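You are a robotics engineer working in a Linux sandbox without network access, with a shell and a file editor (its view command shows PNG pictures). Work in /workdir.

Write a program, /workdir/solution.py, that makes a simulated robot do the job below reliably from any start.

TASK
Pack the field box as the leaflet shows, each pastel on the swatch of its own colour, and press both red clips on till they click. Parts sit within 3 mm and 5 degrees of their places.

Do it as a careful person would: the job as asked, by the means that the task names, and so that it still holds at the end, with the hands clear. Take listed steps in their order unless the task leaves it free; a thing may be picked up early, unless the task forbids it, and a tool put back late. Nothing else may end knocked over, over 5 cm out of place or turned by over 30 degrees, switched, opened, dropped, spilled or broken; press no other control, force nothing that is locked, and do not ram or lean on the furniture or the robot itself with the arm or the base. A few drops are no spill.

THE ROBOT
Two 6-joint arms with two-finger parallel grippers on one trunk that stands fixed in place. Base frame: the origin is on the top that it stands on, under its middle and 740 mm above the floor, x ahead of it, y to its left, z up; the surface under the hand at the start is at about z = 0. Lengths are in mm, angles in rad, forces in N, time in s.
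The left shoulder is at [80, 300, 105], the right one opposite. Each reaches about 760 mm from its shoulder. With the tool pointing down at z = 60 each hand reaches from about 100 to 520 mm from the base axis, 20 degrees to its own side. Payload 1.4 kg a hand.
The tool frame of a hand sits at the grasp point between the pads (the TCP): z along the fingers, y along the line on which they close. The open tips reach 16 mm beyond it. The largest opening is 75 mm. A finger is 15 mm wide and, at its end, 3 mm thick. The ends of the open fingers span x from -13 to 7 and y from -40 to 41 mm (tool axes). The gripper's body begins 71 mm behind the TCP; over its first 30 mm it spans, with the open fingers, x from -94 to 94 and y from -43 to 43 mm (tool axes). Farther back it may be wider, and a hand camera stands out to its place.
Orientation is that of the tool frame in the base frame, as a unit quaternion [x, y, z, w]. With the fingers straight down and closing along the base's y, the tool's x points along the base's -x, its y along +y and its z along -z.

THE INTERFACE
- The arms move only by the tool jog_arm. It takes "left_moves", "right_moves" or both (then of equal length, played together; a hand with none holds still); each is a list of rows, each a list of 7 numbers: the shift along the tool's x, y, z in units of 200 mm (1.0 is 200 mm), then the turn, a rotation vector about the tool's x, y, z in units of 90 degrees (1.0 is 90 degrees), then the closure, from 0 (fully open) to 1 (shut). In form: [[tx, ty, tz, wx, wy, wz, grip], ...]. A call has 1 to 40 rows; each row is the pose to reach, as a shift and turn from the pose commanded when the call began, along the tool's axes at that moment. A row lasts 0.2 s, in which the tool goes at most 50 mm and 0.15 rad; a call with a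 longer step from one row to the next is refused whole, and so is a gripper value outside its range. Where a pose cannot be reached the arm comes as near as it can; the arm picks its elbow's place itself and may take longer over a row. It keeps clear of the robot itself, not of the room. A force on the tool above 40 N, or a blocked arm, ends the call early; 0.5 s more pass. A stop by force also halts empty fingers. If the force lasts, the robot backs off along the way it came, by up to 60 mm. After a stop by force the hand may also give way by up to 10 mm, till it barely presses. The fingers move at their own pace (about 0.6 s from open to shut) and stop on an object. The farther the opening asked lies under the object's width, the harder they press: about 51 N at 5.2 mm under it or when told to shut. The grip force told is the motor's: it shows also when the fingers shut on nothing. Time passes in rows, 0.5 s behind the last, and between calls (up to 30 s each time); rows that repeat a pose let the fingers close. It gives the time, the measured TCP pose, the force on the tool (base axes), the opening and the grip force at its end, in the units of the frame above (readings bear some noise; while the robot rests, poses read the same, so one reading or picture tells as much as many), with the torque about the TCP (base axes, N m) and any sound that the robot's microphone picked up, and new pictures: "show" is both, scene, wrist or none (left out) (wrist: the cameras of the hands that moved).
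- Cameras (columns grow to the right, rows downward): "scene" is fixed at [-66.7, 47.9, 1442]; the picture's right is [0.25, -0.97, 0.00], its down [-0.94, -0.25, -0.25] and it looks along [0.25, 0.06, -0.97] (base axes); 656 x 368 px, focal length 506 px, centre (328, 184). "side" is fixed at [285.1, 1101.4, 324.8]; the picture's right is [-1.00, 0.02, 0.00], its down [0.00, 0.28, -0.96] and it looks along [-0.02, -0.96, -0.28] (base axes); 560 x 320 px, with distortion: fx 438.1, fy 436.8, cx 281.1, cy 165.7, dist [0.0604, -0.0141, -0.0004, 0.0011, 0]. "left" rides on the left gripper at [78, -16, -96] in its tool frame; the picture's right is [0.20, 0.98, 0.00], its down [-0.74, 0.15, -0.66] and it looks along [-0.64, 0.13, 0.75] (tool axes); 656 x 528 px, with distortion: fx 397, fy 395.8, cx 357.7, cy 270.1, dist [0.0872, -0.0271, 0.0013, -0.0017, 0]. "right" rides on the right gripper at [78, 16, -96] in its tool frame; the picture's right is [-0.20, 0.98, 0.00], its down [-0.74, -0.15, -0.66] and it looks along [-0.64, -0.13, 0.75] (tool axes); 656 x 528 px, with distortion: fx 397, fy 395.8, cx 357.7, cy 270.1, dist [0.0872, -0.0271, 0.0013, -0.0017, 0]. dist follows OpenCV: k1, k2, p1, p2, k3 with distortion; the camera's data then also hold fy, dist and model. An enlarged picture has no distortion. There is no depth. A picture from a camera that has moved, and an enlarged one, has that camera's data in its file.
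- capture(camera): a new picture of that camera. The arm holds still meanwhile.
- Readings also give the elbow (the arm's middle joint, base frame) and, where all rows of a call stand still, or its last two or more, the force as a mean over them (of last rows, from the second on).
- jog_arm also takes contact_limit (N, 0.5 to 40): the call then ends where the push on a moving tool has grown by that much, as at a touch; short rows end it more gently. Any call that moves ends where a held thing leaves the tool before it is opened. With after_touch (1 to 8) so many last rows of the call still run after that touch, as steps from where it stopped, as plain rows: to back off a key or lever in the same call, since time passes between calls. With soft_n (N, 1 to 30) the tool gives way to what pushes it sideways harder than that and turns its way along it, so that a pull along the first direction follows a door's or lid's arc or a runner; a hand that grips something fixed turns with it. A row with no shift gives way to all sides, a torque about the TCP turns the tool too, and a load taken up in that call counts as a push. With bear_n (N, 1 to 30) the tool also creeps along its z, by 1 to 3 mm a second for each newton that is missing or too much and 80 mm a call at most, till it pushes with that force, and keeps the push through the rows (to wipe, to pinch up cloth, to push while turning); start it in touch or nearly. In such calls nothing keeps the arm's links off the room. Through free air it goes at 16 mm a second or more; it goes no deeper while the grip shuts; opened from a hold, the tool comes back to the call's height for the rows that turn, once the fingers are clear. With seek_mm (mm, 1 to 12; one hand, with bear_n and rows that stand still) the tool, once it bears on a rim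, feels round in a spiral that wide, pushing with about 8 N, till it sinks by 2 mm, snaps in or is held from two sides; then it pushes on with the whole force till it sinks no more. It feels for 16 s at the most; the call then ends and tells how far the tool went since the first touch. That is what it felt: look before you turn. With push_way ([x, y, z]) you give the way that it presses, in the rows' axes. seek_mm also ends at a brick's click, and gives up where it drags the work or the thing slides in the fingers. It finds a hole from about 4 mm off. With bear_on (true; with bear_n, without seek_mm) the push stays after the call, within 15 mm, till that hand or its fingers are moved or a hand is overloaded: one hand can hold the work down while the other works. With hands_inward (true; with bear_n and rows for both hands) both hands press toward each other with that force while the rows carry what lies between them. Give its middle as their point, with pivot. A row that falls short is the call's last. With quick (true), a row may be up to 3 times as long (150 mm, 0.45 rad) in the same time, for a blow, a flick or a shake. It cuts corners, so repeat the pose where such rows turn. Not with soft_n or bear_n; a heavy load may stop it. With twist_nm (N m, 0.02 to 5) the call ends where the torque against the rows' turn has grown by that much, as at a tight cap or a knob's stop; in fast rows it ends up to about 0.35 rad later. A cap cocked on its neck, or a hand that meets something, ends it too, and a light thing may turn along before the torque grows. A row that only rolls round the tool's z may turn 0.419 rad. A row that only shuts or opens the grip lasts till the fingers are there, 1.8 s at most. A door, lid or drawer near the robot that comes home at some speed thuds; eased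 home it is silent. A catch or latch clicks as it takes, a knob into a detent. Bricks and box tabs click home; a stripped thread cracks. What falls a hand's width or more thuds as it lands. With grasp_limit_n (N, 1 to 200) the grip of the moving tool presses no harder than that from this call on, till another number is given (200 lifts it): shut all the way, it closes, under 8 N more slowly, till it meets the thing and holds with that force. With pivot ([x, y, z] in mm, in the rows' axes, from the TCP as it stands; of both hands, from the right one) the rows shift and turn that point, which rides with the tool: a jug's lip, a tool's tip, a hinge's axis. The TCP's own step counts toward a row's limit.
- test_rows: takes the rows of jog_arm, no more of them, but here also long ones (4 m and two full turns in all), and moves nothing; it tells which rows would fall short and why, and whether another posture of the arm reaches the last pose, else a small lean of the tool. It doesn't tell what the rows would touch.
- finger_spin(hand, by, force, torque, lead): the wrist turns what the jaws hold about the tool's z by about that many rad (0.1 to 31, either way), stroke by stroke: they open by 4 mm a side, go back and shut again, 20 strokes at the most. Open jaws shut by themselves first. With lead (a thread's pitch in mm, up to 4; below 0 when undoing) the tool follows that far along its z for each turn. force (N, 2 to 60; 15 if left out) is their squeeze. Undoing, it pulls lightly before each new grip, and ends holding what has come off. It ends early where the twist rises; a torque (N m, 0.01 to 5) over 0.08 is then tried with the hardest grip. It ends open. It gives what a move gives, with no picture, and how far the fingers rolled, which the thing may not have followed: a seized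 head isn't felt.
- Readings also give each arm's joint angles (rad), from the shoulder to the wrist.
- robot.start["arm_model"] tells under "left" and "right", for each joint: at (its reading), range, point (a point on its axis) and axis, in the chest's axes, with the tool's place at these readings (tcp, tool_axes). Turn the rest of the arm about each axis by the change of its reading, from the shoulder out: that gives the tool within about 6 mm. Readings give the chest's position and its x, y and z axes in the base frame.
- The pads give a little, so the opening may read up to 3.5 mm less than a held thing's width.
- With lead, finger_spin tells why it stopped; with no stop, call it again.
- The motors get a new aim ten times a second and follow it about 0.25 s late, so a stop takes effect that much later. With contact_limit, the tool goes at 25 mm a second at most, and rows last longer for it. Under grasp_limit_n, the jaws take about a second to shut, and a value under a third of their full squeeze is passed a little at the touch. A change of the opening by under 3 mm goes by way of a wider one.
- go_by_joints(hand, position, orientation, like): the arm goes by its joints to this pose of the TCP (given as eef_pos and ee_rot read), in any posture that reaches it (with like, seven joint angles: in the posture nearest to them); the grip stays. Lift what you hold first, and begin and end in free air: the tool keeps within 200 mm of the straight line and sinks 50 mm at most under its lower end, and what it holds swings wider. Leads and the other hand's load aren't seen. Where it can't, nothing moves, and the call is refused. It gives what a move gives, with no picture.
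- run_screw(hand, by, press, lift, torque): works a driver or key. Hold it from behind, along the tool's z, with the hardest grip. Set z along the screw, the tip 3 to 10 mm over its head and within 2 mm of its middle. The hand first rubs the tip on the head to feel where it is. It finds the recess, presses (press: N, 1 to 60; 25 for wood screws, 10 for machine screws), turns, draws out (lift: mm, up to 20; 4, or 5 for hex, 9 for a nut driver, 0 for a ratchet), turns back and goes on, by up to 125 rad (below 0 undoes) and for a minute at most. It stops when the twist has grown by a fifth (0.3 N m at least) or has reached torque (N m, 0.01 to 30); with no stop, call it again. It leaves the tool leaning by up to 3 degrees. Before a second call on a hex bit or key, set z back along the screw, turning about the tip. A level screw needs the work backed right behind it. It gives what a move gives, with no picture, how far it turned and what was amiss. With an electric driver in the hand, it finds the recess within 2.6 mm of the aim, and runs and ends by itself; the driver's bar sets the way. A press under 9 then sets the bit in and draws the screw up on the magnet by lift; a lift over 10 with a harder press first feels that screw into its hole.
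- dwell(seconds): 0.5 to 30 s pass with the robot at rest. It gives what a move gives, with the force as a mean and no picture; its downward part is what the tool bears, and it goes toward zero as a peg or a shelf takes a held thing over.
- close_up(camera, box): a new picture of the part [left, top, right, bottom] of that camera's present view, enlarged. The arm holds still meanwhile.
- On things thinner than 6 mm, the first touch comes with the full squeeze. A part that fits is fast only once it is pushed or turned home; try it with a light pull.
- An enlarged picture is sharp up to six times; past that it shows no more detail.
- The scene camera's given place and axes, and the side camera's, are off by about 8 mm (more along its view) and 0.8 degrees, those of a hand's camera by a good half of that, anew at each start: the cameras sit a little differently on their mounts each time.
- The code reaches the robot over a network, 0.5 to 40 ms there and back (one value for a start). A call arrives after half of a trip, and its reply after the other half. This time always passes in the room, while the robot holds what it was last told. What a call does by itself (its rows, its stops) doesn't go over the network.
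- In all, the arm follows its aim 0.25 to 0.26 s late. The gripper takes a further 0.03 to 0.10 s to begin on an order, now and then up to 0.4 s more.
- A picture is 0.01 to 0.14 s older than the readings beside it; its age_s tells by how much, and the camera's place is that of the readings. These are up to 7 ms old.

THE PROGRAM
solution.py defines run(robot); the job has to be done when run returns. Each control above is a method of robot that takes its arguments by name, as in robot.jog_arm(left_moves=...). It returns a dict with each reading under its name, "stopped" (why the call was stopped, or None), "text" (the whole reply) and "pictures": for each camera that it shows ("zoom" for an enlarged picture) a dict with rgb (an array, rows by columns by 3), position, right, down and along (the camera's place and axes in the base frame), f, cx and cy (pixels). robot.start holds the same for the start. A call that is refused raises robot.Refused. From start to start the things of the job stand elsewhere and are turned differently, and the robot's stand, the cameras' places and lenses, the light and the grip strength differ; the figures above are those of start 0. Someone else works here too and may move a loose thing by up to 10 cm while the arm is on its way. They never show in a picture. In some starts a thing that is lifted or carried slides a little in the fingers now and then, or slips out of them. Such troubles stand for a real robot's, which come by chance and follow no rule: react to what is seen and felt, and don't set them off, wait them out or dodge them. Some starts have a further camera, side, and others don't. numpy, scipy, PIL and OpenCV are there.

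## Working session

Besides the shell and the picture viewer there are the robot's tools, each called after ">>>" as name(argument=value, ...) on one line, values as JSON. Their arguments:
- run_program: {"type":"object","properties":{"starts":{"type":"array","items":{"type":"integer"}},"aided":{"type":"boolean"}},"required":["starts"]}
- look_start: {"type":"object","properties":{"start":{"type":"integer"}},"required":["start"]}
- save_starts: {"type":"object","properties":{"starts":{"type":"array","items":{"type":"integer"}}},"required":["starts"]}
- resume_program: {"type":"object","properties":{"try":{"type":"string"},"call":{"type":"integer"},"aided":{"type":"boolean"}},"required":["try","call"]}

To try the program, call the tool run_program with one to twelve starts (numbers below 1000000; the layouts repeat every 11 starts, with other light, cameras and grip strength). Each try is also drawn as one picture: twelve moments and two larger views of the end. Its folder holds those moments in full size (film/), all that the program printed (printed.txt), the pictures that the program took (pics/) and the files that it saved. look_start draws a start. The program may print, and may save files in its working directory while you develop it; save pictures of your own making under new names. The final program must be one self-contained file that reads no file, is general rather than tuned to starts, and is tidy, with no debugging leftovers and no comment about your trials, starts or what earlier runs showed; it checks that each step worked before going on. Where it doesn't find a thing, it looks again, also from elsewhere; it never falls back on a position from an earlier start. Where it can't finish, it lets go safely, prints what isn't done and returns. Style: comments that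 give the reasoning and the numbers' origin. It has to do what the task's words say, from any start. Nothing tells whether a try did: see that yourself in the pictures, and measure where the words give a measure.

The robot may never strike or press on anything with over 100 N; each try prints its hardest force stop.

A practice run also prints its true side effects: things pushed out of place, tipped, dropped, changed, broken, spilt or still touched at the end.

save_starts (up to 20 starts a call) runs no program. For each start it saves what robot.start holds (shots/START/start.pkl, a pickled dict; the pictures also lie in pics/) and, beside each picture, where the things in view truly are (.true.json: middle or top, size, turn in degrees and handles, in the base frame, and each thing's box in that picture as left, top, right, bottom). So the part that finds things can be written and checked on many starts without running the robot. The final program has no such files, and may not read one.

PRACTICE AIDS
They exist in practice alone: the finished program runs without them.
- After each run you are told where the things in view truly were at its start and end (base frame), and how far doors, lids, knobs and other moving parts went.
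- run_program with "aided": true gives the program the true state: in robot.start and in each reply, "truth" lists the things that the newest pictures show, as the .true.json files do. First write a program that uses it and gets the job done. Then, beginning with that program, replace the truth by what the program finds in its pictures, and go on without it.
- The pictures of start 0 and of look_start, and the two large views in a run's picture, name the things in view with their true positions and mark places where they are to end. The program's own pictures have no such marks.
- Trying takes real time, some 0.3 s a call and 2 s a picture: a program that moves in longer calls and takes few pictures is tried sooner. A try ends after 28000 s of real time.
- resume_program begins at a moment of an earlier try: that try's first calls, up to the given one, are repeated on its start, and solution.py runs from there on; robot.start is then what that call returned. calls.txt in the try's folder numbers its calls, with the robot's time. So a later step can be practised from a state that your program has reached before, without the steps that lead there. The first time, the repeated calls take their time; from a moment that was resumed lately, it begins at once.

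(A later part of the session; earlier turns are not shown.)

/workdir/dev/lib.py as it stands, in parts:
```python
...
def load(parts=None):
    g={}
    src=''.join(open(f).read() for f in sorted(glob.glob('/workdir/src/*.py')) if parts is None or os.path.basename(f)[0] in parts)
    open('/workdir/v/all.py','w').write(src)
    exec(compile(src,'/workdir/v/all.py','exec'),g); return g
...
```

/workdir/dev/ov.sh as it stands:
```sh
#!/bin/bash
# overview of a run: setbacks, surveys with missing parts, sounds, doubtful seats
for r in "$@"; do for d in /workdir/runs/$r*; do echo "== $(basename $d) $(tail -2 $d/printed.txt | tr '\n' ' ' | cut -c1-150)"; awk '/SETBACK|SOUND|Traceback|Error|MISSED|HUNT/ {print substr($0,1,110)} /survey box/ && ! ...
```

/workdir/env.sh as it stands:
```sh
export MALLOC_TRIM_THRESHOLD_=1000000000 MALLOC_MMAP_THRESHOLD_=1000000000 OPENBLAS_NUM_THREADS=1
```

```bash
cd /workdir; dev/ov.sh 019; grep -c "HEARD snap" runs/019*/trace.txt; ls runs/019_start22
```

```text
== 019_start22 not done: [] calls 394 real 1390 cpu 149 
[266] SEATED brown pastel 2.0
[374] SOUND pop
[391] SOUND pop
== 019_start23 not done: [] calls 409 real 1404 cpu 170 
[146] SETBACK the left arm was stopped: out of reach
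[359] SETBACK the clip 1 is not where it was
[389] SOUND pop
== 019_start24 not done: [] calls 471 real 1494 cpu 194 
[311] SETBACK the black pastel is not where it was
== 019_start25 not done: [] calls 476 real 1470 cpu 167 
[113] SETBACK the orange pastel is not where it was
[317] MISSED black pastel 1.9 8.3
[319] MISSED black pastel 3.3 8.5
[321] MISSED black pastel 2.7 8.2
[441] SOUND pop
== 019_start26 not done: [] calls 433 real 1434 cpu 172 
[344] SOUND pop
[392] SETBACK no grip on the clip 2 serves to pack it
== 019_start27 not done: [] calls 625 real 1596 cpu 209 
[64] MISSED divider 2 2.6 30.5
[122] SETBACK the left arm was stopped: out of reach
[329] SETBACK the left arm was stopped: stopped in row 9 (left hand): the held thing left the tool; the comman
[417] SETBACK the right arm was stopped: stopped in row 9 (right hand): the held thing left the tool; the comm
== 019_start28 not done: [] calls 394 real 1391 cpu 152 
[69] SEATED divider 2 13.4
[69] SETBACK the divider 2 does not sit right
[282] MISSED grey pastel 4.1 7.9
[391] SOUND pop
== 019_start29 not done: [] calls 361 real 1300 cpu 136 
[324] SOUND pop
== 019_start30 not done: [] calls 418 real 1387 cpu 145 
== 019_start31 not done: [] calls 404 real 1410 cpu 144 
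[286] MISSED white pastel 1.2 6.6
[288] MISSED white pastel 0.9 6.7
[290] MISSED white pastel 0.9 6.6
== 019_start32 not done: [] calls 391 real 1344 cpu 135 
runs/019_start22/trace.txt:2
runs/019_start23/trace.txt:2
runs/019_start24/trace.txt:2
runs/019_start25/trace.txt:2
runs/019_start26/trace.txt:2
runs/019_start27/trace.txt:2
runs/019_start28/trace.txt:2
runs/019_start29/trace.txt:2
runs/019_start30/trace.txt:2
runs/019_start31/trace.txt:2
runs/019_start32/trace.txt:2
calls.txt
film
film.png
log.pkl
pics
plan_011.jpg
plan_034.jpg
printed.txt
solution.py
trace.txt
```

```bash
cd /workdir; for r in 22 23 25 26 28 29; do echo == $r; grep -n -B6 -A5 "SOUND pop" runs/019_start$r/trace.txt | cut -c1-170; done | head -150
```

```text
== 22
704-[371] l lower<insert n13 at [291. 245.  72.] err (1.4 -0.8 3.3 | -0.2 -0.1 0.4) F [ 1. -1.  2.] w48.8 t1078
705-[371]   fit fit_within<see_load sup 0.87 n209 d (-0.2 -0.2 -0.4 | 0.5 1.1 0.6) sd (0.4 0.3 0.3 | 0.5 0.5 0.3) t0.0
706-[371]   fit see_box<see_both sup 0.86 n355 d (1.1 0.3 -0.7 | 0.0 0.6 0.2) sd (0.1 0.1 0.2 | 0.1 0.1 0.1) t0.2
707-[371] LOWER clip 1 1.8 1.9
708-[372] l press<insert n7 at [291. 245.  71.] err (1.4 -1.3 14.0 | -0.4 -0.3 0.3) F [ 2.  1. 12.] w48.8 t1081
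709-[373] l press<insert n5 at [290. 244.  69.] err (0.4 -2.1 20.4 | -0.8 -0.5 0.1) F [ 1.  1. 18.] w49.0 t1082 HEARD snap
710:[374] SOUND pop
711-[374] l press<insert n4 at [291. 245.  71.] err (0.7 -1.5 2.6 | -0.7 -0.4 0.1) F [-1.  0. -0.] w49.0 t1084 HEARD pop
712-[376] l grip None at [292. 245.  71.] w58.2 f0
713-[377] l rise<let_go n3 at [289. 245. 102.] err (-0.6 -1.0 -0.3 | -0.7 0.1 0.1) F [ 0.  1. -2.] w58.2 t1086
714-[377] PACK clip 2
715-[378] CHOOSE clip 2 left at [361. 617.   5.] side 90 pitch 0 cost 0.0 open 64 room 45.3
--
731-[388] l lower<insert n13 at [292. 153.  73.] err (0.1 1.5 3.4 | 0.3 -0.1 0.0) F [2. 1. 1.] w48.9 t1119
732-[388]   fit fit_within<see_load sup 0.86 n209 d (-0.1 -0.9 -2.4 | -1.8 0.5 0.3) sd (0.4 0.3 0.3 | 0.5 0.5 0.3) t0.0
733-[388]   fit see_box<see_both sup 0.88 n362 d (-0.1 -0.3 0.1 | 0.0 -0.3 0.2) sd (0.2 0.1 0.2 | 0.1 0.1 0.1) t0.2
734-[388] LOWER clip 2 1.1 2.4
735-[389] l press<insert n7 at [292. 153.  72.] err (0.2 1.9 14.2 | 0.3 -0.3 0.0) F [ 2. -1. 12.] w48.9 t1122 HEARD snap
736-[390] l press<insert n3 at [292. 153.  72.] err (0.1 1.9 2.7 | 0.3 -0.3 0.0) F [-0.  2.  0.] w48.9 t1123
737:[391] SOUND pop
738-[392] l grip None at [291. 153.  72.] w57.9 f0
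739-[393] l rise<let_go n3 at [291. 153. 100.] err (-0.1 1.1 -1.0 | 0.3 0.0 0.1) F [-2.  1. -1.] w57.9 t1126
740-[394] l rest<insist n22 at [236. 547. 171.] err (-0.6 -0.3 0.4 | 0.3 0.2 -0.2) F [ 1.  1. -0.] w57.9 t1131
== 23
697-[386] l lower<insert n13 at [306. 240.  71.] err (0.9 0.7 3.3 | 0.1 -0.2 0.2) F [ 2. -2.  3.] w49.1 t1087
698-[386]   fit fit_within<see_load sup 0.88 n203 d (-0.4 0.0 -0.5 | -1.7 1.3 0.4) sd (0.4 0.3 0.3 | 0.6 0.5 0.2) t0.0
699-[386]   fit see_box<see_both sup 0.86 n291 d (-0.2 1.1 0.4 | 0.2 -0.2 0.0) sd (0.1 0.1 0.1 | 0.1 0.1 0.1) t0.2
700-[386] LOWER clip 1 1.2 2.1
701-[387] l press<insert n7 at [305. 239.  70.] err (0.7 0.4 14.3 | 0.2 -0.3 -0.0) F [ 2. -2. 11.] w49.1 t1089 HEARD snap
702-[388] l press<insert n3 at [305. 240.  71.] err (0.4 1.0 2.6 | 0.2 -0.2 0.1) F [2. 1. 2.] w49.1 t1090
703:[389] SOUND pop
704-[390] l grip None at [305. 239.  70.] w58.4 f0
705-[391] l rise<let_go n3 at [305. 240. 103.] err (-0.4 0.8 0.2 | 0.4 0.0 0.1) F [ 1.  0. -1.] w58.4 t1093
706-[391] PACK clip 2
707-[392] CHOOSE clip 2 left at [282. 619.   3.] side 90 pitch 0 cost 0.0 open 64 room 46.4
708-[394] l approach<pick n26 at [282. 617. 102.] err (1.0 1.0 -0.9 | -0.1 0.2 0.1) F [0. 0. 1.] w63.9 t1103
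== 25
759-[438] l lower<insert n13 at [286. 254.  71.] err (0.5 -0.4 2.6 | -0.1 0.0 0.1) F [0. 0. 2.] w49.1 t1077
760-[438]   fit fit_within<see_load sup 0.89 n205 d (-0.2 -0.7 -0.2 | 0.3 0.7 0.4) sd (0.4 0.3 0.3 | 0.5 0.4 0.3) t0.0
761-[438]   fit see_box<see_both sup 0.83 n315 d (0.7 -0.6 -1.1 | 0.0 0.6 -0.1) sd (0.1 0.1 0.2 | 0.1 0.1 0.1) t0.2
762-[438] LOWER clip 1 1.1 1.2
763-[439] l press<insert n7 at [286. 254.  70.] err (0.2 -0.4 13.4 | -0.2 -0.1 0.1) F [ 2.  1. 12.] w49.1 t1080 HEARD snap
764-[440] l press<insert n3 at [286. 254.  70.] err (0.0 -0.4 1.8 | -0.1 -0.0 0.1) F [ 1. -1.  2.] w49.1 t1081
765:[441] SOUND pop
766-[442] l grip None at [286. 254.  70.] w58.0 f0
767-[443] l rise<let_go n3 at [286. 254. 102.] err (0.0 0.0 -1.3 | -0.1 0.2 0.1) F [-1. -0. -1.] w58.0 t1084
768-[443] PACK clip 2
769-[444] l rest<make_way n17 at [221. 550. 171.] err (-0.9 0.5 0.3 | 0.1 -0.0 0.0) F [-2. -2. -2.] w58.0 t1088
770-[445] CHOOSE clip 2 right at [ 300. -165.    5.] side 90 pitch 0 cost 0.0 open 64 room 22.4
== 26
674-[341] l lower<insert n13 at [301. 245.  72.] err (0.2 -0.3 2.3 | 0.4 0.1 0.0) F [0. 0. 2.] w49.0 t989
675-[341]   fit fit_within<see_load sup 0.90 n204 d (-0.1 0.0 -0.3 | -1.1 0.4 0.2) sd (0.4 0.3 0.3 | 0.6 0.5 0.2) t0.0
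676-[341]   fit see_box<see_both sup 0.84 n341 d (1.4 -0.2 -0.5 | -0.0 0.2 -0.1) sd (0.2 0.1 0.1 | 0.1 0.1 0.1) t0.2
677-[341] LOWER clip 1 1.9 1.7
678-[342] l press<insert n6 at [301. 245.  71.] err (0.8 -0.5 13.3 | 0.6 -0.4 0.2) F [ 2. -4. 11.] w49.0 t991 HEARD snap
679-[343] l press<insert n3 at [301. 246.  71.] err (0.3 0.3 1.4 | 0.6 -0.2 0.2) F [ 1. -2. -0.] w49.0 t992
680:[344] SOUND pop
681-[345] l grip None at [301. 245.  71.] w57.8 f0
682-[346] l rise<let_go n3 at [300. 246. 102.] err (-0.3 0.7 -0.8 | 0.6 -0.2 0.2) F [-0.  1.  0.] w57.8 t995
683-[346] PACK clip 2
684-[348] l rest<make_way n19 at [243. 553. 172.] err (-0.8 -0.5 0.8 | 0.3 0.2 -0.3) F [-0.  0. -0.] w57.8 t1003
685-[349] CHOOSE clip 2 right at [ 317. -184.    7.] side 90 pitch 0 cost 0.0 open 64 room 18.4
== 28
681-[388] l lower<insert n13 at [316. 177.  71.] err (0.3 -1.0 3.1 | -0.3 -0.1 0.1) F [ 1. -1.  0.] w49.0 t1110
682-[388]   fit fit_within<see_load sup 0.84 n205 d (0.1 0.0 -0.3 | 0.3 -0.3 -0.1) sd (0.4 0.3 0.3 | 0.5 0.4 0.3) t0.0
683-[388]   fit see_box<see_both sup 0.81 n319 d (0.7 0.4 -0.5 | -0.0 -0.4 -0.3) sd (0.1 0.1 0.1 | 0.1 0.1 0.1) t0.2
684-[388] LOWER clip 2 1.0 2.6
685-[389] l press<insert n7 at [315. 176.  70.] err (0.2 -1.3 13.7 | -0.7 -0.1 -0.1) F [ 2.  1. 11.] w49.0 t1112 HEARD snap
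686-[390] l press<insert n3 at [315. 176.  70.] err (0.0 -1.6 2.3 | -0.5 -0.1 -0.1) F [-2. -0.  1.] w49.0 t1114
687:[391] SOUND pop
688-[392] l grip None at [316. 176.  70.] w58.2 f0
689-[393] l rise<let_go n3 at [316. 177. 100.] err (0.9 -1.0 -0.5 | -0.3 -0.1 -0.1) F [ 0.  1. -2.] w58.2 t1116
690-[394] l rest<insist n19 at [240. 568. 171.] err (0.7 2.8 -0.3 | 0.2 -0.1 0.2) F [-0. -0. -0.] w58.2 t1121
== 29
611-[321] l lower<insert n13 at [305. 243.  70.] err (0.8 -0.5 2.4 | -0.1 -0.2 0.1) F [1. 0. 2.] w49.3 t923
612-[321]   fit fit_within<see_load sup 0.89 n206 d (0.1 0.4 0.5 | 0.3 0.0 0.3) sd (0.4 0.3 0.3 | 0.5 0.4 0.3) t0.0
613-[321]   fit see_box<see_both sup 0.88 n331 d (1.6 0.2 -1.2 | -0.1 0.6 0.1) sd (0.1 0.1 0.2 | 0.1 0.1 0.1) t0.2
614-[321] LOWER clip 1 1.6 1.4
615-[322] l press<insert n6 at [305. 242.  69.] err (1.1 -1.1 13.5 | -0.2 -0.3 0.1) F [ 3. -0. 12.] w48.9 t925 HEARD snap
616-[323] l press<insert n3 at [304. 242.  69.] err (0.6 -0.9 2.0 | -0.2 -0.3 0.1) F [ 2. -1.  1.] w48.9 t926
617:[324] SOUND pop
618-[325] l grip None at [304. 243.  69.] w58.0 f0
619-[326] l rise<let_go n3 at [304. 243. 100.] err (0.2 0.2 -1.4 | -0.2 -0.1 0.2) F [ 0.  0. -0.] w58.0 t929
620-[326] PACK clip 2
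621-[327] l rest<make_way n17 at [245. 558. 171.] err (-1.0 0.6 0.4 | 0.2 0.0 0.4) F [-1. -2. -1.] w58.0 t933
622-[328] CHOOSE clip 2 right at [ 358. -196.    5.] side 90 pitch 0 cost 0.0 open 64 room 24.1
```

View /workdir/runs/019_start22/film.png

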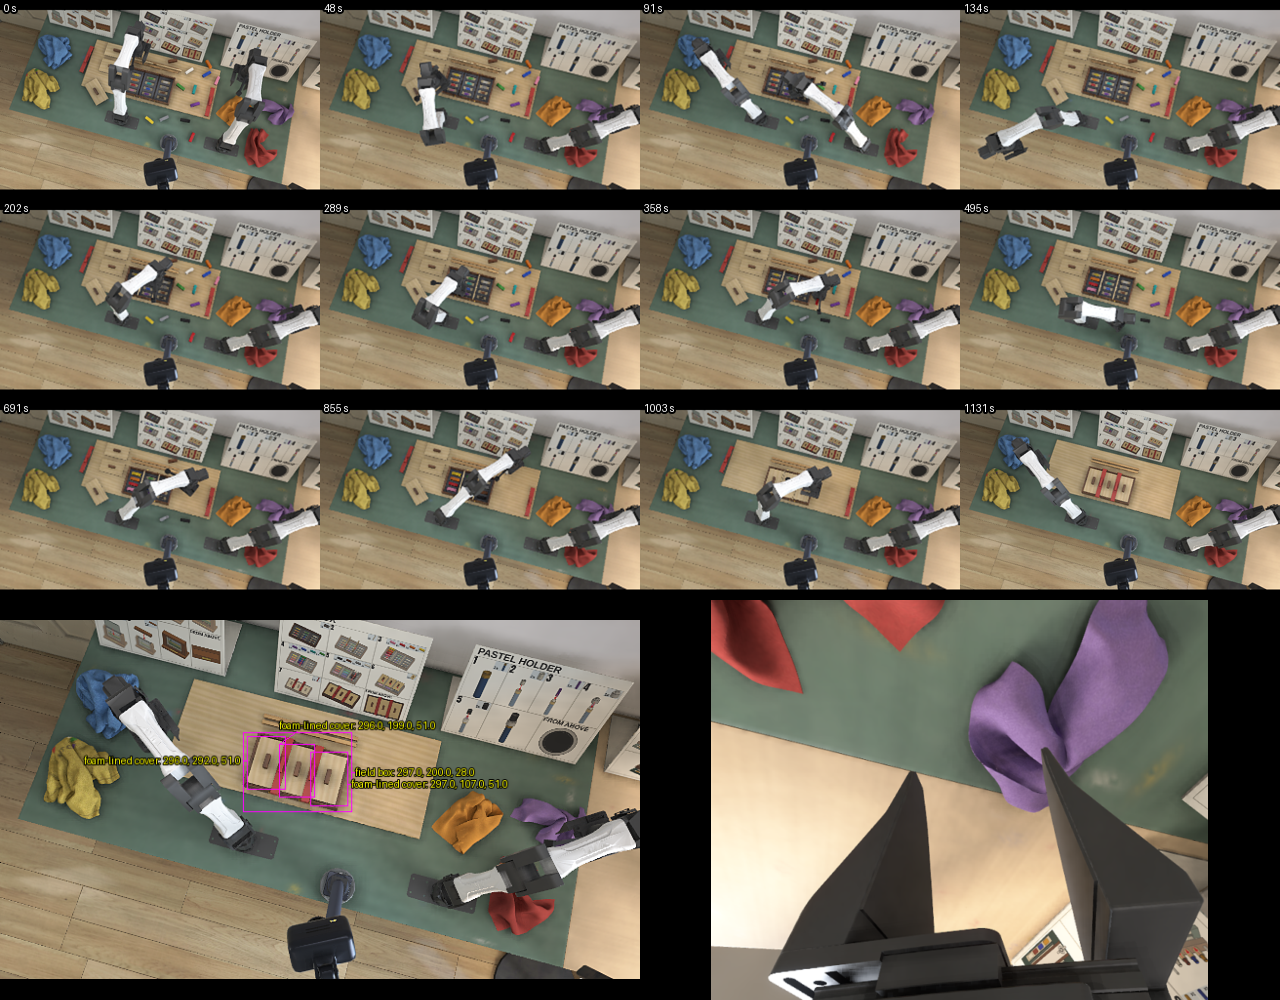

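```bash
cd /workdir; grep -l "SOUND pop" runs/*/trace.txt; . ./env.sh; python3 - <<'E'
import pickle
for r in (22,23,25):
    L=pickle.load(open(f'runs/019_start{r}/log.pkl','rb'))
    for e in L:
        if e[0]=='call' and e[4].get('heard'):
            print(r,e[1],e[2],{k:(v if k[-5:]!='moves' else (len(v),[round(x,3) for x in v[-1]])) for k,v in e[3].items()},e[4]['heard'])
            print(e[4]['text'][:700].replace('\n',' | '))
E
cat runs/019_start22/printed.txt; tail -30 runs/019_start22/calls.txt | cut -c1-200
```

```text
runs/019_start22/trace.txt
runs/019_start23/trace.txt
runs/019_start25/trace.txt
runs/019_start26/trace.txt
runs/019_start28/trace.txt
runs/019_start29/trace.txt
22 373 jog_arm {'left_moves': (5, [0.001, 0.001, 0.04, -0.0, -0.0, 0.0, 1.0]), 'show': 'none'} snap
time_s: 1082.2 | left_eef_pos: [299.6, 248.2, 68.4] | left_ee_rot: [0.722, -0.691, 0.009, -0.028] | left_contact_force: [0.6, 1.1, 17.6] | left_mean force: [0.9, 1.27, 17.23] | left_moment: [0.31, 0.77, -0.15] | left_grip_width: 49.0 | left_gripper_force: 43.1 | left_joint angles: [0.056, -0.152, 0.0, 2.189, 1.056, 1.602, 1.67] | left_elbow: [39.7, 302.6, 366.3] | right_eef_pos: [242.6, -553.0, 171.0] | right_ee_rot: [0.457, 0.888, -0.023, 0.042] | right_contact_force: [0.7, -0.3, 0.6] | right_mean force: [0.65, -0.7, 0.21] | right_moment: [-0.02, -0.03, 0.0] | right_grip_width: 58.1 | right_gripper_force: 0.1 | right_joint angles: [-0.944, 0.255, 0.0, 1.342, 1.449, 1.574, 0.005] | right_elbow: [112.3, -374.4, 360.7] | left join
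22 374 jog_arm {'left_moves': (4, [-0.003, -0.004, -0.1, 0.0, 0.0, -0.0, 1.0]), 'show': 'none'} pop
time_s: 1083.5 | left_eef_pos: [299.6, 248.2, 70.5] | left_ee_rot: [0.722, -0.691, 0.007, -0.028] | left_contact_force: [-0.7, 0.4, -0.1] | left_moment: [-0.04, -0.01, 0.0] | left_grip_width: 49.0 | left_gripper_force: 42.9 | left_joint angles: [0.056, -0.152, 0.0, 2.18, 1.066, 1.604, 1.67] | left_elbow: [39.7, 302.6, 366.3] | right_eef_pos: [242.6, -553.0, 171.0] | right_ee_rot: [0.457, 0.888, -0.023, 0.042] | right_contact_force: [0.8, -0.1, 0.0] | right_moment: [-0.02, 0.01, 0.03] | right_grip_width: 58.1 | right_gripper_force: 0.1 | right_joint angles: [-0.944, 0.255, 0.0, 1.342, 1.449, 1.574, 0.005] | right_elbow: [112.3, -374.4, 360.7] | left joints allow a turn about the tool's z of: [4.014, -0.349] | chest position: [0
22 389 jog_arm {'left_moves': (7, [-0.001, -0.002, 0.06, -0.0, -0.0, -0.0, 1.0]), 'show': 'none'} snap
time_s: 1121.6 | left_eef_pos: [296.0, 151.2, 73.3] | left_ee_rot: [0.687, 0.726, 0.021, 0.014] | left_contact_force: [2.3, -1.2, 11.5] | left_mean force: [2.02, -1.01, 11.33] | left_moment: [-0.21, 0.39, -0.05] | left_grip_width: 48.9 | left_gripper_force: 43.8 | left_joint angles: [0.702, 0.126, 0.0, 1.901, 1.086, 1.613, -0.815] | left_elbow: [99.4, 264.4, 366.1] | right_eef_pos: [242.3, -552.9, 171.1] | right_ee_rot: [0.457, 0.888, -0.023, 0.042] | right_contact_force: [0.4, 0.6, 0.3] | right_mean force: [0.47, -0.52, 0.23] | right_moment: [0.01, 0.05, -0.01] | right_grip_width: 58.1 | right_gripper_force: 0.0 | right_joint angles: [-0.944, 0.253, 0.0, 1.342, 1.449, 1.574, 0.005] | right_elbow: [108.8, -371.2, 362.8] | left j
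22 391 jog_arm {'left_moves': (1, [0.0, 0.0, 0.0, 0.0, 0.0, 0.0, 0.227])} pop
time_s: 1123.7 | left_eef_pos: [295.8, 151.1, 73.4] | left_ee_rot: [0.688, 0.726, 0.021, 0.013] | left_contact_force: [-1.2, 1.4, -0.2] | left_mean force: [-0.66, 0.79, 0.27] | left_moment: [0.01, 0.0, 0.0] | left_grip_width: 57.9 | left_gripper_force: 0.1 | left_joint angles: [0.703, 0.126, 0.0, 1.901, 1.087, 1.613, -0.815] | left_elbow: [100.6, 265.8, 368.2] | right_eef_pos: [242.3, -552.9, 171.1] | right_ee_rot: [0.457, 0.888, -0.023, 0.042] | right_contact_force: [1.3, -0.4, -0.4] | right_mean force: [0.57, -0.29, 0.01] | right_moment: [-0.01, 0.01, 0.0] | right_grip_width: 58.1 | right_gripper_force: 0.1 | right_joint angles: [-0.944, 0.253, 0.0, 1.342, 1.449, 1.574, 0.005] | right_elbow: [108.8, -371.2, 362.8] | left joint
23 387 jog_arm {'left_moves': (7, [-0.013, 0.003, 0.059, -0.0, 0.0, -0.0, 1.0]), 'show': 'none'} snap
time_s: 1088.9 | left_eef_pos: [297.7, 250.2, 70.6] | left_ee_rot: [0.695, 0.71, 0.055, -0.094] | left_contact_force: [1.8, -1.8, 11.0] | left_mean force: [1.38, -1.98, 10.87] | left_moment: [-0.27, 0.32, 0.08] | left_grip_width: 49.1 | left_gripper_force: 42.7 | left_joint angles: [0.475, 0.103, 0.0, 1.991, 1.196, 1.731, -1.063] | left_elbow: [102.7, 280.3, 369.7] | right_eef_pos: [241.2, -552.9, 169.7] | right_ee_rot: [0.456, 0.889, -0.022, 0.042] | right_contact_force: [0.9, -0.4, -0.1] | right_mean force: [0.29, -0.49, -0.2] | right_moment: [0.0, 0.01, -0.03] | right_grip_width: 58.0 | right_gripper_force: 0.1 | right_joint angles: [-0.948, 0.251, 0.0, 1.353, 1.445, 1.573, 0.0] | right_elbow: [109.2, -368.0, 360.6] | left jo
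23 389 jog_arm {'left_moves': (1, [0.0, 0.0, 0.0, 0.0, 0.0, 0.0, 0.227])} pop
time_s: 1090.9 | left_eef_pos: [296.7, 250.5, 70.8] | left_ee_rot: [0.695, 0.71, 0.054, -0.096] | left_contact_force: [-1.1, 0.1, 0.3] | left_mean force: [-0.17, 0.58, 0.77] | left_moment: [0.01, 0.02, -0.02] | left_grip_width: 58.4 | left_gripper_force: 0.0 | left_joint angles: [0.476, 0.105, 0.0, 1.99, 1.199, 1.731, -1.061] | left_elbow: [102.7, 280.3, 369.7] | right_eef_pos: [241.2, -552.9, 169.7] | right_ee_rot: [0.456, 0.889, -0.022, 0.042] | right_contact_force: [-0.2, 0.6, 0.5] | right_mean force: [0.51, -0.06, -0.12] | right_moment: [0.0, 0.0, 0.02] | right_grip_width: 58.0 | right_gripper_force: 0.0 | right_joint angles: [-0.948, 0.251, 0.0, 1.353, 1.445, 1.573, 0.0] | right_elbow: [109.2, -368.0, 360.6] | left joints a
23 404 jog_arm {'left_moves': (7, [0.001, 0.001, 0.06, -0.0, 0.0, 0.0, 1.0]), 'show': 'none'} snap
time_s: 1128.8 | left_eef_pos: [297.8, 161.9, 69.2] | left_ee_rot: [0.69, 0.724, -0.015, -0.002] | left_contact_force: [1.8, -1.1, 10.2] | left_mean force: [1.26, -1.75, 10.87] | left_moment: [0.03, 0.22, 0.03] | left_grip_width: 48.9 | left_gripper_force: 43.0 | left_joint angles: [0.634, 0.141, 0.0, 1.895, 1.114, 1.541, -0.888] | left_elbow: [105.6, 266.0, 366.1] | right_eef_pos: [241.0, -552.8, 169.9] | right_ee_rot: [0.456, 0.889, -0.022, 0.042] | right_contact_force: [0.2, 0.1, -0.2] | right_mean force: [0.2, -0.11, 0.34] | right_moment: [-0.01, -0.03, 0.0] | right_grip_width: 58.0 | right_gripper_force: 0.1 | right_joint angles: [-0.948, 0.25, 0.0, 1.353, 1.445, 1.573, 0.0] | right_elbow: [109.2, -368.0, 360.6] | left join
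25 439 jog_arm {'left_moves': (7, [-0.003, 0.003, 0.06, 0.0, -0.0, 0.0, 1.0]), 'show': 'none'} snap
time_s: 1079.5 | left_eef_pos: [298.1, 241.4, 74.0] | left_ee_rot: [0.708, -0.706, 0.035, -0.004] | left_contact_force: [2.5, 0.8, 11.7] | left_mean force: [1.95, 0.58, 12.01] | left_moment: [0.33, 0.68, -0.06] | left_grip_width: 49.1 | left_gripper_force: 40.6 | left_joint angles: [0.031, -0.159, 0.0, 2.185, 1.058, 1.529, 1.606] | left_elbow: [37.9, 298.5, 366.8] | right_eef_pos: [241.2, -552.2, 170.1] | right_ee_rot: [0.457, 0.888, -0.023, 0.043] | right_contact_force: [-0.5, 0.1, -0.1] | right_mean force: [-0.05, -0.07, -0.01] | right_moment: [-0.02, -0.04, 0.01] | right_grip_width: 25.3 | right_gripper_force: 0.0 | right_joint angles: [-0.948, 0.246, 0.0, 1.356, 1.442, 1.573, 0.002] | right_elbow: [108.5, -369.2, 359.7] | le
25 441 jog_arm {'left_moves': (1, [0.0, 0.0, 0.0, 0.0, 0.0, 0.0, 0.227])} pop
time_s: 1081.7 | left_eef_pos: [298.2, 241.9, 74.5] | left_ee_rot: [0.707, -0.706, 0.035, -0.005] | left_contact_force: [-0.8, -0.4, 0.8] | left_mean force: [-0.48, -0.31, 0.32] | left_moment: [-0.01, 0.0, 0.0] | left_grip_width: 58.0 | left_gripper_force: 0.0 | left_joint angles: [0.031, -0.159, 0.0, 2.183, 1.061, 1.531, 1.604] | left_elbow: [37.9, 298.5, 366.8] | right_eef_pos: [241.2, -552.2, 170.1] | right_ee_rot: [0.457, 0.888, -0.023, 0.043] | right_contact_force: [0.2, -0.1, 0.8] | right_mean force: [-0.34, 0.0, -0.05] | right_moment: [0.02, 0.02, -0.01] | right_grip_width: 25.3 | right_gripper_force: 0.0 | right_joint angles: [-0.948, 0.246, 0.0, 1.356, 1.442, 1.573, 0.002] | right_elbow: [108.5, -369.2, 359.7] | left jo
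25 470 jog_arm {'left_moves': (13, [0.005, 0.002, 0.109, -0.001, -0.002, -0.002, 1.0]), 'show': 'wrist'} snap
time_s: 1159.4 | left_eef_pos: [293.3, 146.1, 70.9] | left_ee_rot: [0.702, 0.711, -0.031, 0.032] | left_contact_force: [-0.2, 0.2, 1.3] | left_moment: [-0.21, 0.09, -0.09] | left_grip_width: 48.8 | left_gripper_force: 40.4 | left_joint angles: [0.665, 0.098, 0.0, 1.927, 1.059, 1.503, -0.89] | left_elbow: [95.8, 271.0, 366.1] | right_eef_pos: [241.2, -552.7, 172.9] | right_ee_rot: [0.455, 0.889, -0.023, 0.042] | right_contact_force: [0.0, 1.4, -1.1] | right_moment: [-0.02, -0.01, 0.01] | right_grip_width: 57.9 | right_gripper_force: 0.0 | right_joint angles: [-0.946, 0.251, 0.0, 1.339, 1.456, 1.574, 0.0] | right_elbow: [112.0, -370.3, 360.7] | left joints allow a turn about the tool's z of: [1.047, -3.142] | chest position: [-0
not done: []
calls 394 real 1390 cpu 149
365 1062.8 s jog_arm
366 1063.9 s jog_arm
367 1064.6 s jog_arm
368 1070.5 s jog_arm
369 1072.0 s jog_arm
370 1075.1 s jog_arm
371 1078.5 s jog_arm
372 1080.7 s jog_arm
373 1082.2 s jog_arm
374 1083.5 s jog_arm
375 1084.5 s jog_arm
376 1085.2 s jog_arm
377 1086.4 s jog_arm
378 1086.5 s test_rows
379 1091.7 s jog_arm
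380 1094.3 s jog_arm
381 1097.1 s jog_arm
382 1098.3 s jog_arm
383 1099.0 s jog_arm
384 1104.9 s jog_arm
385 1110.2 s jog_arm
386 1113.3 s jog_arm
387 1115.9 s jog_arm
388 1119.4 s jog_arm
389 1121.6 s jog_arm
390 1122.7 s jog_arm
391 1123.7 s jog_arm
392 1124.4 s jog_arm
393 1125.6 s jog_arm
394 1130.6 s jog_arm
```

```bash
cd /workdir; ls runs/019_start22/film; ls runs | tr '\n' ' '; ls runs/019_start22/pics | tail -12; cat runs/019_start22/film/*.json 2>/dev/null | head -50
```

```text
00_0s.png
01_48s.png
02_91s.png
03_134s.png
04_202s.png
05_289s.png
06_358s.png
07_495s.png
08_691s.png
09_855s.png
10_1003s.png
11_1131s.png
002_start0 003_start0 004_start0 005_start0 006_start0 007_start0 008_start0 009_start11 009_start12 009_start13 009_start14 009_start15 009_start16 009_start17 009_start18 009_start19 009_start20 009_start21 010_start0 011_start0 012_start0 013_start0 014_start0 015_start1 015_start2 015_start3 015_start4 016_start1 016_start2 016_start3 016_start5 016_start6 016_start8 017_start8 018_start8 019_start22 019_start23 019_start24 019_start25 019_start26 019_start27 019_start28 019_start29 019_start30 019_start31 019_start32 429_left.json
429_left.png
430_left.json
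430_left.png
435_left.json
435_left.png
436_left.json
436_left.png
438_left.json
438_left.png
439_left.json
439_left.png
```

```bash
cd /workdir; . ./env.sh; python3 - <<'E'
import pickle,glob
for d in sorted(glob.glob('runs/*/log.pkl')):
    try: L=pickle.load(open(d,'rb'))
    except Exception as e: print(d,'ERR'); continue
    out=[]
    for e in L:
        if e[0]=='call' and isinstance(e[4],dict) and e[4].get('heard'):
            R=e[4]; h='left' if 'left_moves' in e[3] else 'right'
            out.append(f"{e[1]}:{R['heard']}({h[0]} Fz{R[h+'_contact_force'][2]:.0f})")
    print(d.split('/')[1],*out)
E
python3 - <<'E'
import pickle
L=pickle.load(open('/workdir/runs/019_start22/log.pkl','rb'))
for e in L:
    if e[0]=='call' and e[1] in (373,374): print(e[4]['text'][-500:]); print()
E
```

```text
171.0]
right_ee_rot: [0.457, 0.888, -0.023, 0.042]
right_contact_force: [0.7, -0.3, 0.6]
right_mean force: [0.65, -0.7, 0.21]
right_moment: [-0.02, -0.03, 0.0]
right_grip_width: 58.1
right_gripper_force: 0.1
right_joint angles: [-0.944, 0.255, 0.0, 1.342, 1.449, 1.574, 0.005]
right_elbow: [112.3, -374.4, 360.7]
left joints allow a turn about the tool's z of: [4.014, -0.349]
chest position: [0.1, 0.1, 104.9]
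chest axes: [[1.0, 0.0, 0.0001], [0.0, 1.0, 0.0001], [-0.0001, -0.0001, 1.0]]
heard: snap

[39.7, 302.6, 366.3]
right_eef_pos: [242.6, -553.0, 171.0]
right_ee_rot: [0.457, 0.888, -0.023, 0.042]
right_contact_force: [0.8, -0.1, 0.0]
right_moment: [-0.02, 0.01, 0.03]
right_grip_width: 58.1
right_gripper_force: 0.1
right_joint angles: [-0.944, 0.255, 0.0, 1.342, 1.449, 1.574, 0.005]
right_elbow: [112.3, -374.4, 360.7]
left joints allow a turn about the tool's z of: [4.014, -0.349]
chest position: [0.1, 0.1, 104.9]
chest axes: [[1.0, 0.0, 0.0], [0.0, 1.0, 0.0], [0.0, 0.0, 1.0]]
heard: pop
Traceback (most recent call last):
  File "<stdin>", line 7, in <module>
KeyError: 0
```

```bash
cd /workdir; for r in 012_start0 014_start0 016_start1 018_start8; do echo == $r; grep -n -B3 -A4 "HEARD snap" runs/$r/trace.txt | grep -v " fit " | cut -c1-170; done; grep -n -A12 "def press" runs/016_start1/solution.py;  grep -n -A8 "def let_go" runs/016_start1/solution.py
```

```text
== 012_start0
== 014_start0
== 016_start1
== 018_start8
1572:    def press(self, arm):
1573-        """The arm gives 0.75 N for each mm that its aim lies too deep: 9, 15 and 22 N here."""
1574-        rest = arm.tool(arm.aim)
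1575-        for depth in (12, 20, 30):
1576-            path = arm.line(pose(-depth * arm.box[:3, 2]) @ rest, 3)
1577-            arm.drive(path + path[-1:] * 2)
1578-            if arm.clicked:
1579-                break
1580-        arm.go(arm.line(rest, 8))
1581-
1582-    def inspect(self, arm, part, seat):
1583-        """Look at a part in the box from its side, where a raised end shows best."""
1584-        arm.open_to(75)
1525:    def let_go(self, arm):
1526-        arm.open_to(arm.width + 8)
1527-        arm.grip()
1528-        arm.part = None
1529-        arm.rise()
1530-
1531-    def set_down(self, arm):
1532-        part = arm.part
1533-        T = self.free_spot(arm, part, arm.held, arm.width, self.arms)
```

```bash
cd /workdir; . ./env.sh; python3 - <<'E'
import pickle,glob
for d in sorted(glob.glob('runs/*/log.pkl')):
    try: L=pickle.load(open(d,'rb'))
    except Exception as e: print(d,'ERR'); continue
    out=[]
    if not isinstance(L,list): print(d,type(L)); continue
    for e in L:
        try:
          if e[0]=='call' and isinstance(e[4],dict) and e[4].get('heard'):
            R=e[4]; h='left' if 'left_moves' in e[3] else 'right'
            out.append(f"{e[1]}:{R['heard']}({h[0]} Fz{R[h+'_contact_force'][2]:.0f})")
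        except Exception: pass
    print(d.split('/')[1],*out)
E
```

```text
005_start0
006_start0
007_start0
008_start0
009_start11
009_start12
009_start13
009_start14
009_start15
009_start16
009_start17
009_start18
009_start19
009_start20
009_start21
010_start0
011_start0
012_start0
013_start0
014_start0 51:snap(l Fz10) 81:snap(l Fz-3)
015_start1
015_start2
015_start3
015_start4 343:snap(l Fz0) 358:snap(l Fz1)
016_start1 159:thud(l Fz-1)
016_start2 938:snap(l Fz1)
016_start3
016_start5
016_start6 748:snap(l Fz9)
016_start8
019_start22 373:snap(l Fz18) 374:pop(l Fz-0) 389:snap(l Fz12) 391:pop(l Fz-0)
019_start23 387:snap(l Fz11) 389:pop(l Fz0) 404:snap(l Fz10)
019_start24 448:snap(l Fz8) 464:snap(r Fz8)
019_start25 439:snap(l Fz12) 441:pop(l Fz1) 470:snap(l Fz1)
019_start26 342:snap(l Fz11) 344:pop(l Fz1) 427:snap(l Fz10)
019_start27 602:snap(l Fz12) 618:snap(l Fz-0)
019_start28 373:snap(l Fz12) 389:snap(l Fz11) 391:pop(l Fz1)
019_start29 322:snap(l Fz12) 324:pop(l Fz-0) 356:snap(l Fz11)
019_start30 397:snap(l Fz11) 413:snap(l Fz10)
019_start31 366:snap(l Fz1) 398:snap(l Fz10)
019_start32 352:snap(l Fz13) 386:snap(l Fz9)
```

```bash
cd /workdir; cp solution.py dev/solution_019.py; cat > solution.py <<'E'
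import numpy as np
def run(robot):
    def tell(tag,r):
        t=[x for x in r.get('truth',[]) if 'clip' in str(x.get('name')) or 'box' in str(x.get('name'))]
        print(tag,'t',r['time_s'],r['left_eef_pos'],'F',r['left_contact_force'],'w',r['left_grip_width'],'HEARD' ,r.get('heard'))
        for x in t: print('    ',{k:v for k,v in x.items() if k not in('box',)})
    tell('start',robot.start)
    tell('hold',robot.jog_arm(left_moves=[[0,0,0,0,0,0,1]]*15,show='both'))
    for k in range(10):
        tell('up%d'%k,robot.jog_arm(left_moves=[[0,0,-2/200,0,0,0,1]]*2,show='wrist' if k%3==0 else 'none'))
    tell('wait',robot.jog_arm(left_moves=[[0,0,0,0,0,0,1]]*15,show='both'))
    tell('open',robot.jog_arm(left_moves=[[0,0,0,0,0,0,0.227]]))
    tell('wait',robot.jog_arm(left_moves=[[0,0,0,0,0,0,0.227]]*15,show='both'))
    print(robot.jog_arm(left_moves=[[0,0,-.2,0,0,0,0.227]],show='both').get('truth'))
E
```

```text
(no output)
```

>>> resume_program(try="019_start22", call=373, aided=true)

```text
start 22: the program ran to its end; ended at 1103 s after 15 calls; force stops 0; side effects: none; picture: runs/020_start22/film.png
truly, at the start (base frame, mm): field box middle [297.0, 200.0, 28.0], turned -90.0 degrees; chunky pastel middle [101.0, 142.0, 9.0], turned -115.0 degrees; chunky pastel middle [529.0, -118.0, 13.0], turned -141.0 degrees; chunky pastel middle [68.0, -122.0, 9.0], turned -10.0 degrees; chunky pastel middle [438.0, -190.0, 17.0], turned 169.0 degrees; chunky pastel middle [343.0, 14.0, 17.0], turned 66.0 degrees; chunky pastel middle [348.0, -70.0, 17.0], turned 179.0 degrees; chunky pastel middle [462.0, -120.0, 17.0], turned -45.0 degrees; chunky pastel middle [260.0, -95.0, 17.0], turned 122.0 degrees; chunky pastel middle [454.0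, -13.0, 17.0], turned -41.0 degrees; chunky pastel middle [133.0, 61.0, 9.0], turned 129.0 degrees; chunky pastel middle [491.0, 101.0, 17.0], turned -64.0 degrees; chunky pastel middle [153.0, -61.0, 9.0], turned -86.0 degrees; foam-lined cover middle [183.0, 495.0, 21.0], turned -44.0 degrees; foam-lined cover middle [355.0, 450.0, 22.0], turned 0.0 degrees; foam-lined cover middle [463.0, 450.0, 22.0], turned 0.0 degrees
truly, at the end (base frame, mm): field box middle [297.0, 200.0, 28.0], turned -90.0 degrees; chunky pastel middle [314.0, 292.0, 29.0], turned -91.0 degrees; chunky pastel middle [281.0, 291.0, 29.0], turned -91.0 degrees; chunky pastel middle [248.0, 292.0, 29.0], turned 89.0 degrees; chunky pastel middle [347.0, 199.0, 29.0], turned 90.0 degrees; chunky pastel middle [313.0, 199.0, 29.0], turned 90.0 degrees; chunky pastel middle [248.0, 199.0, 29.0], turned 89.0 degrees; chunky pastel middle [346.0, 107.0, 29.0], turned -91.0 degrees; chunky pastel middle [314.0, 107.0, 29.0], turned 89.0 degrees; chunky pastel middle [279.0, 107.0, 29.0], turned -90.0 degrees; chunky pastel middle [248.0, 107.0, 29.0], turned -90.0 degrees; foam-lined cover middle [296.0, 292.0, 51.0], turned 90.0 degrees; foam-lined cover middle [296.0, 199.0, 51.0], turned 90.0 degrees; foam-lined cover middle [297.0, 107.0, 51.0], turned -90.0 degrees; divider middle [297.0, 246.0, 32.0], turned -90.0 degrees; divider middle [297.0, 154.0, 32.0], turned 90.0 degrees
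w': -90.0, 'tilt': 0, 'foot_top_z': [8.0, 48.0]}
wait t 1102.6 [299.5, 248.5, 69.4] F [0.0, -0.7, -0.4] w 58.1 HEARD None
     {'name': 'field box', 'centre': [297.0, 200.0, 28.0], 'size': [288.0, 176.0, 40.0], 'yaw': -90.0, 'tilt': 0, 'foot_top_z': [8.0, 48.0]}
[{'name': 'field box', 'centre': [297.0, 200.0, 28.0], 'size': [288.0, 176.0, 40.0], 'yaw': -90.0, 'tilt': 0, 'foot_top_z': [8.0, 48.0]}, {'name': 'chunky pastel', 'centre': [314.0, 292.0, 29.0], 'size': [56.0, 17.0, 17.0], 'yaw': -91.0, 'tilt': 0, 'foot_top_z': [20.0, 37.0]}, {'name': 'chunky pastel', 'centre': [281.0, 291.0, 29.0], 'size': [56.0, 17.0, 17.0], 'yaw': -91.0, 'tilt': 0, 'foot_top_z': [20.0, 37.0]}, {'name': 'chunky pastel', 'centre': [248.0, 292.0, 29.0], 'size': [56.0, 17.0, 17.0], 'yaw': 89.0, 'tilt': 0, 'foot_top_z': [20.0, 37.0]}, {'name': 'chunky pastel', 'centre': [347.0, 199.0, 29.0], 'size': [56.0, 17.0, 17.0], 'yaw': 90.0, 'tilt': 0, 'foot_top_z': [20.0, 37.0]}, {'name': 'chunky pastel', 'centre': [313.0, 199.0, 29.0], 'size': [56.0, 17.0, 17.0], 'yaw': 90.0, 'tilt': 0, 'foot_top_z': [20.0, 37.0]}, {'name': 'chunky pastel', 'centre': [281.0, 199.0, 29.0], 'size': [56.0, 17.0, 17.0], 'yaw': -90.0, 'tilt': 0, 'foot_top_z': [20.0, 37.0]}, {'name': 'chunky pastel', 'centre': [248.0, 199.0, 29.0], 'size': [56.0, 17.0, 17.0], 'yaw': 89.0, 'tilt': 0, 'foot_top_z': [20.0, 37.0]}, {'name': 'chunky pastel', 'centre': [346.0, 107.0, 29.0], 'size': [56.0, 17.0, 17.0], 'yaw': -91.0, 'tilt': 0, 'foot_top_z': [20.0, 37.0]}, {'name': 'chunky pastel', 'centre': [314.0, 107.0, 29.0], 'size': [56.0, 17.0, 17.0], 'yaw': 89.0, 'tilt': 0, 'foot_top_z': [20.0, 37.0]}, {'name': 'chunky pastel', 'centre': [279.0, 107.0, 29.0], 'size': [56.0, 17.0, 17.0], 'yaw': -90.0, 'tilt': 0, 'foot_top_z': [20.0, 37.0]}, {'name':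 'chunky pastel', 'centre': [248.0, 107.0, 29.0], 'size': [56.0, 17.0, 17.0], 'yaw': -90.0, 'tilt': 0, 'foot_top_z': [20.0, 37.0]}, {'name': 'foam-lined cover', 'centre': [296.0, 292.0, 51.0], 'size': [84.0, 148.0, 28.0], 'yaw': 90.0, 'tilt': 0, 'foot_top_z': [37.0, 65.0]}, {'name': 'foam-lined cover', 'centre': [296.0, 199.0, 51.0], 'size': [84.0, 148.0, 28.0], 'yaw': 90.0, 'tilt': 0, 'foot_top_z': [37.0, 65.0]}, {'name': 'foam-lined cover', 'centre': [297.0, 107.0, 51.0], 'size': [84.0, 148.0, 28.0], 'yaw': -90.0, 'tilt': 0, 'foot_top_z': [37.0, 65.0]}, {'name': 'divider', 'centre': [297.0, 246.0, 32.0], 'size': [6.0, 156.0, 31.0], 'yaw': -90.0, 'tilt': 0, 'foot_top_z': [16.0, 47.0]}]
```

```bash
cd /workdir; grep -v "^    " runs/020_start22/printed.txt | cut -c1-150 | head -20; grep -o "'name': '[^']*'" runs/020_start22/printed.txt | sort | uniq -c; . ./env.sh; python3 - <<'E'
import json,glob,collections
c=collections.Counter()
for f in glob.glob('shots/*/pics/*.true.json'):
    J=json.load(open(f))
    T=J if isinstance(J,list) else J.get('things',J)
    for x in T: c[x['name'] if isinstance(x,dict) else x]+=1
print(c)
E
ls runs/020_start22/pics
```

```text
start t 1081.5 [299.7, 249.0, 68.8] F [0.6, 1.5, 17.0] w 48.9 HEARD snap
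hold t 1085.0 [299.7, 249.0, 68.7] F [1.2, 1.2, 17.9] w 49.7 HEARD None
up0 t 1086.0 [299.7, 248.9, 68.8] F [0.2, 0.9, 14.9] w 49.7 HEARD None
up1 t 1086.9 [299.7, 248.9, 68.8] F [0.7, 2.1, 13.6] w 49.7 HEARD None
up2 t 1087.9 [299.7, 248.9, 69.0] F [1.4, 1.9, 12.5] w 49.7 HEARD None
up3 t 1088.8 [299.7, 248.9, 69.1] F [1.1, 0.9, 10.1] w 49.7 HEARD None
up4 t 1089.8 [299.7, 248.8, 69.1] F [0.6, 1.9, 9.4] w 49.7 HEARD None
up5 t 1090.7 [299.7, 248.8, 69.2] F [1.3, 1.5, 8.2] w 49.7 HEARD None
up6 t 1091.7 [299.7, 248.8, 69.3] F [0.0, 1.3, 4.8] w 49.7 HEARD None
up7 t 1092.6 [299.5, 248.6, 69.2] F [-0.2, -0.2, 3.2] w 49.7 HEARD None
up8 t 1093.5 [299.5, 248.6, 69.3] F [-1.2, 1.0, 2.5] w 49.7 HEARD None
up9 t 1094.5 [299.4, 248.6, 69.4] F [0.1, -0.1, 0.8] w 49.7 HEARD None
wait t 1098.0 [299.4, 248.6, 69.4] F [0.1, 0.2, 0.8] w 49.7 HEARD None
open t 1099.0 [299.5, 248.6, 69.5] F [-0.9, 0.3, -0.4] w 58.1 HEARD None
wait t 1102.6 [299.5, 248.5, 69.4] F [0.0, -0.7, -0.4] w 58.1 HEARD None
[{'name': 'field box', 'centre': [297.0, 200.0, 28.0], 'size': [288.0, 176.0, 40.0], 'yaw': -90.0, 'tilt': 0, 'foot_top_z': [8.0, 48.0]}, {'name': 'ch
     11 'name': 'chunky pastel'
      1 'name': 'divider'
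     16 'name': 'field box'
      3 'name': 'foam-lined cover'
Counter({'chunky pastel': 528, 'foam-lined cover': 132, 'field box': 44})
426_left.json
426_left.png
426_scene.json
426_scene.png
427_left.json
427_left.png
430_left.json
430_left.png
433_left.json
433_left.png
436_left.json
436_left.png
437_left.json
437_left.png
437_scene.json
437_scene.png
439_left.json
439_left.png
439_scene.json
439_scene.png
440_left.json
440_left.png
440_scene.json
440_scene.png
```

```bash
cd /workdir; cat > solution.py <<'E'
import numpy as np
def run(robot):
    def tell(tag,r):
        t=[x for x in r.get('truth',[]) if not any(k in str(x.get('name')) for k in ('pastel','box','divider'))]
        print(tag,'t',r.get('time_s'),r.get('left_eef_pos'),'F',r.get('left_contact_force'),'w',r.get('left_grip_width'),'HEARD' ,r.get('heard'))
        for x in t: print('    ',x['name'],x['centre'],x['yaw'],x['tilt'],x['foot_top_z'])
    def look(): tell('  zoom',robot.close_up(camera='left',box=[40,150,240,310]))
    tell('start',robot.start); look()
    tell('up',robot.jog_arm(left_moves=[[-.001*k,-.0013*k,-.0333*k,0,0,0,1] for k in (1,2,3,3)],show='wrist')); look()
    tell('open',robot.jog_arm(left_moves=[[0,0,0,0,0,0,0.227]]))
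    tell('wait',robot.jog_arm(left_moves=[[0,0,0,0,0,0,0.227]]*5,show='wrist')); look()
    tell('rise',robot.jog_arm(left_moves=[[0,0,-.15,0,0,0,0.227]]*3,show='wrist')); look()
E
```

```text
(no output)
```

>>> resume_program(try="019_start22", call=373, aided=true)

```text
start 22: the program crashed; ended at 1081 s after 0 calls; force stops 0; side effects: fb clip0 is still touched; picture: runs/021_start22/film.png
truly, at the start (base frame, mm): field box middle [297.0, 200.0, 28.0], turned -90.0 degrees; chunky pastel middle [101.0, 142.0, 9.0], turned -115.0 degrees; chunky pastel middle [529.0, -118.0, 13.0], turned -141.0 degrees; chunky pastel middle [68.0, -122.0, 9.0], turned -10.0 degrees; chunky pastel middle [438.0, -190.0, 17.0], turned 169.0 degrees; chunky pastel middle [343.0, 14.0, 17.0], turned 66.0 degrees; chunky pastel middle [348.0, -70.0, 17.0], turned 179.0 degrees; chunky pastel middle [462.0, -120.0, 17.0], turned -45.0 degrees; chunky pastel middle [260.0, -95.0, 17.0], turned 122.0 degrees; chunky pastel middle [454.0, -13.0, 17.0], turned -41.0 degrees; chunky pastel middle [133.0, 61.0, 9.0], turned 129.0 degrees; chunky pastel middle [491.0, 101.0, 17.0], turned -64.0 degrees; chunky pastel middle [153.0, -61.0, 9.0], turned -86.0 degrees; foam-lined cover middle [183.0, 495.0, 21.0], turned -44.0 degrees; foam-lined cover middle [355.0, 450.0, 22.0], turned 0.0 degrees; foam-lined cover middle [463.0, 450.0, 22.0], turned 0.0 degrees
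truly, at the end (base frame, mm): field box middle [297.0, 200.0, 28.0], turned -90.0 degrees; foam-lined cover middle [296.0, 292.0, 51.0], turned 90.0 degrees; foam-lined cover middle [296.0, 199.0, 51.0], turned 90.0 degrees; foam-lined cover middle [297.0, 107.0, 51.0], turned -90.0 degrees; divider middle [297.0, 154.0, 32.0], turned 90.0 degrees; spring clip middle [297.0, 246.0, 49.0], turned -90.0 degrees; spring clip middle [364.0, 616.0, 21.0], turned 85.0 degrees; packing board middle [354.0, 200.0, 9.0], turned -90.0 degrees; purple duster middle [353.0, -568.0, 19.0]; red duster middle [119.0, -503.0, 14.0]; orange duster middle [299.0, -339.0, 16.0]; field box leaflet middle [630.0, 133.0, 133.0], turned -90.0 degrees; holder leaflet middle [641.0, -400.0, 133.0], turned -90.0 degrees
start t 1081.5 [299.7, 249.0, 68.8] F [0.6, 1.5, 17.0] w 48.9 HEARD snap
     foam-lined cover [296.0, 292.0, 51.0] 90.0 0 [37.0, 65.0]
     foam-lined cover [296.0, 199.0, 51.0] 90.0 0 [37.0, 65.0]
     foam-lined cover [297.0, 107.0, 51.0] -90.0 0 [37.0, 65.0]
     spring clip [297.0, 246.0, 49.0] -90.0 1 [32.0, 66.0]
     spring clip [364.0, 616.0, 21.0] 85.0 3 [0.0, 42.0]
     packing board [354.0, 200.0, 9.0] -90.0 0 [0.0, 18.0]
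Traceback (most recent call last):
  File "solution.py", line 8, in run
    tell('start',robot.start); look()
    ~~~~^^^^^^^^^^^^^^^^^^^^^
  File "solution.py", line 6, in tell
    for x in t: print('    ',x['name'],x['centre'],x['yaw'],x['tilt'],x['foot_top_z'])
                                                   ~^^^^^^^
KeyError: 'yaw'
```

```bash
cd /workdir; cat runs/021_start22/printed.txt | cut -c1-150; ls runs/021_start22/pics
```

```text
start t 1081.5 [299.7, 249.0, 68.8] F [0.6, 1.5, 17.0] w 48.9 HEARD snap
     foam-lined cover [296.0, 292.0, 51.0] 90.0 0 [37.0, 65.0]
     foam-lined cover [296.0, 199.0, 51.0] 90.0 0 [37.0, 65.0]
     foam-lined cover [297.0, 107.0, 51.0] -90.0 0 [37.0, 65.0]
     spring clip [297.0, 246.0, 49.0] -90.0 1 [32.0, 66.0]
     spring clip [364.0, 616.0, 21.0] 85.0 3 [0.0, 42.0]
     packing board [354.0, 200.0, 9.0] -90.0 0 [0.0, 18.0]
Traceback (most recent call last):
  File "solution.py", line 8, in run
    tell('start',robot.start); look()
    ~~~~^^^^^^^^^^^^^^^^^^^^^
  File "solution.py", line 6, in tell
    for x in t: print('    ',x['name'],x['centre'],x['yaw'],x['tilt'],x['foot_top_z'])
                                                   ~^^^^^^^
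KeyError: 'yaw'ls: cannot access 'runs/021_start22/pics': No such file or directory
```

```bash
cd /workdir; sed -i "s/if not any(k in str(x.get('name')) for k in ('pastel','box','divider'))/if x['name']=='spring clip'/" solution.py; grep -n "spring" solution.py
```

```text
4:        t=[x for x in r.get('truth',[]) if x['name']=='spring clip']
```

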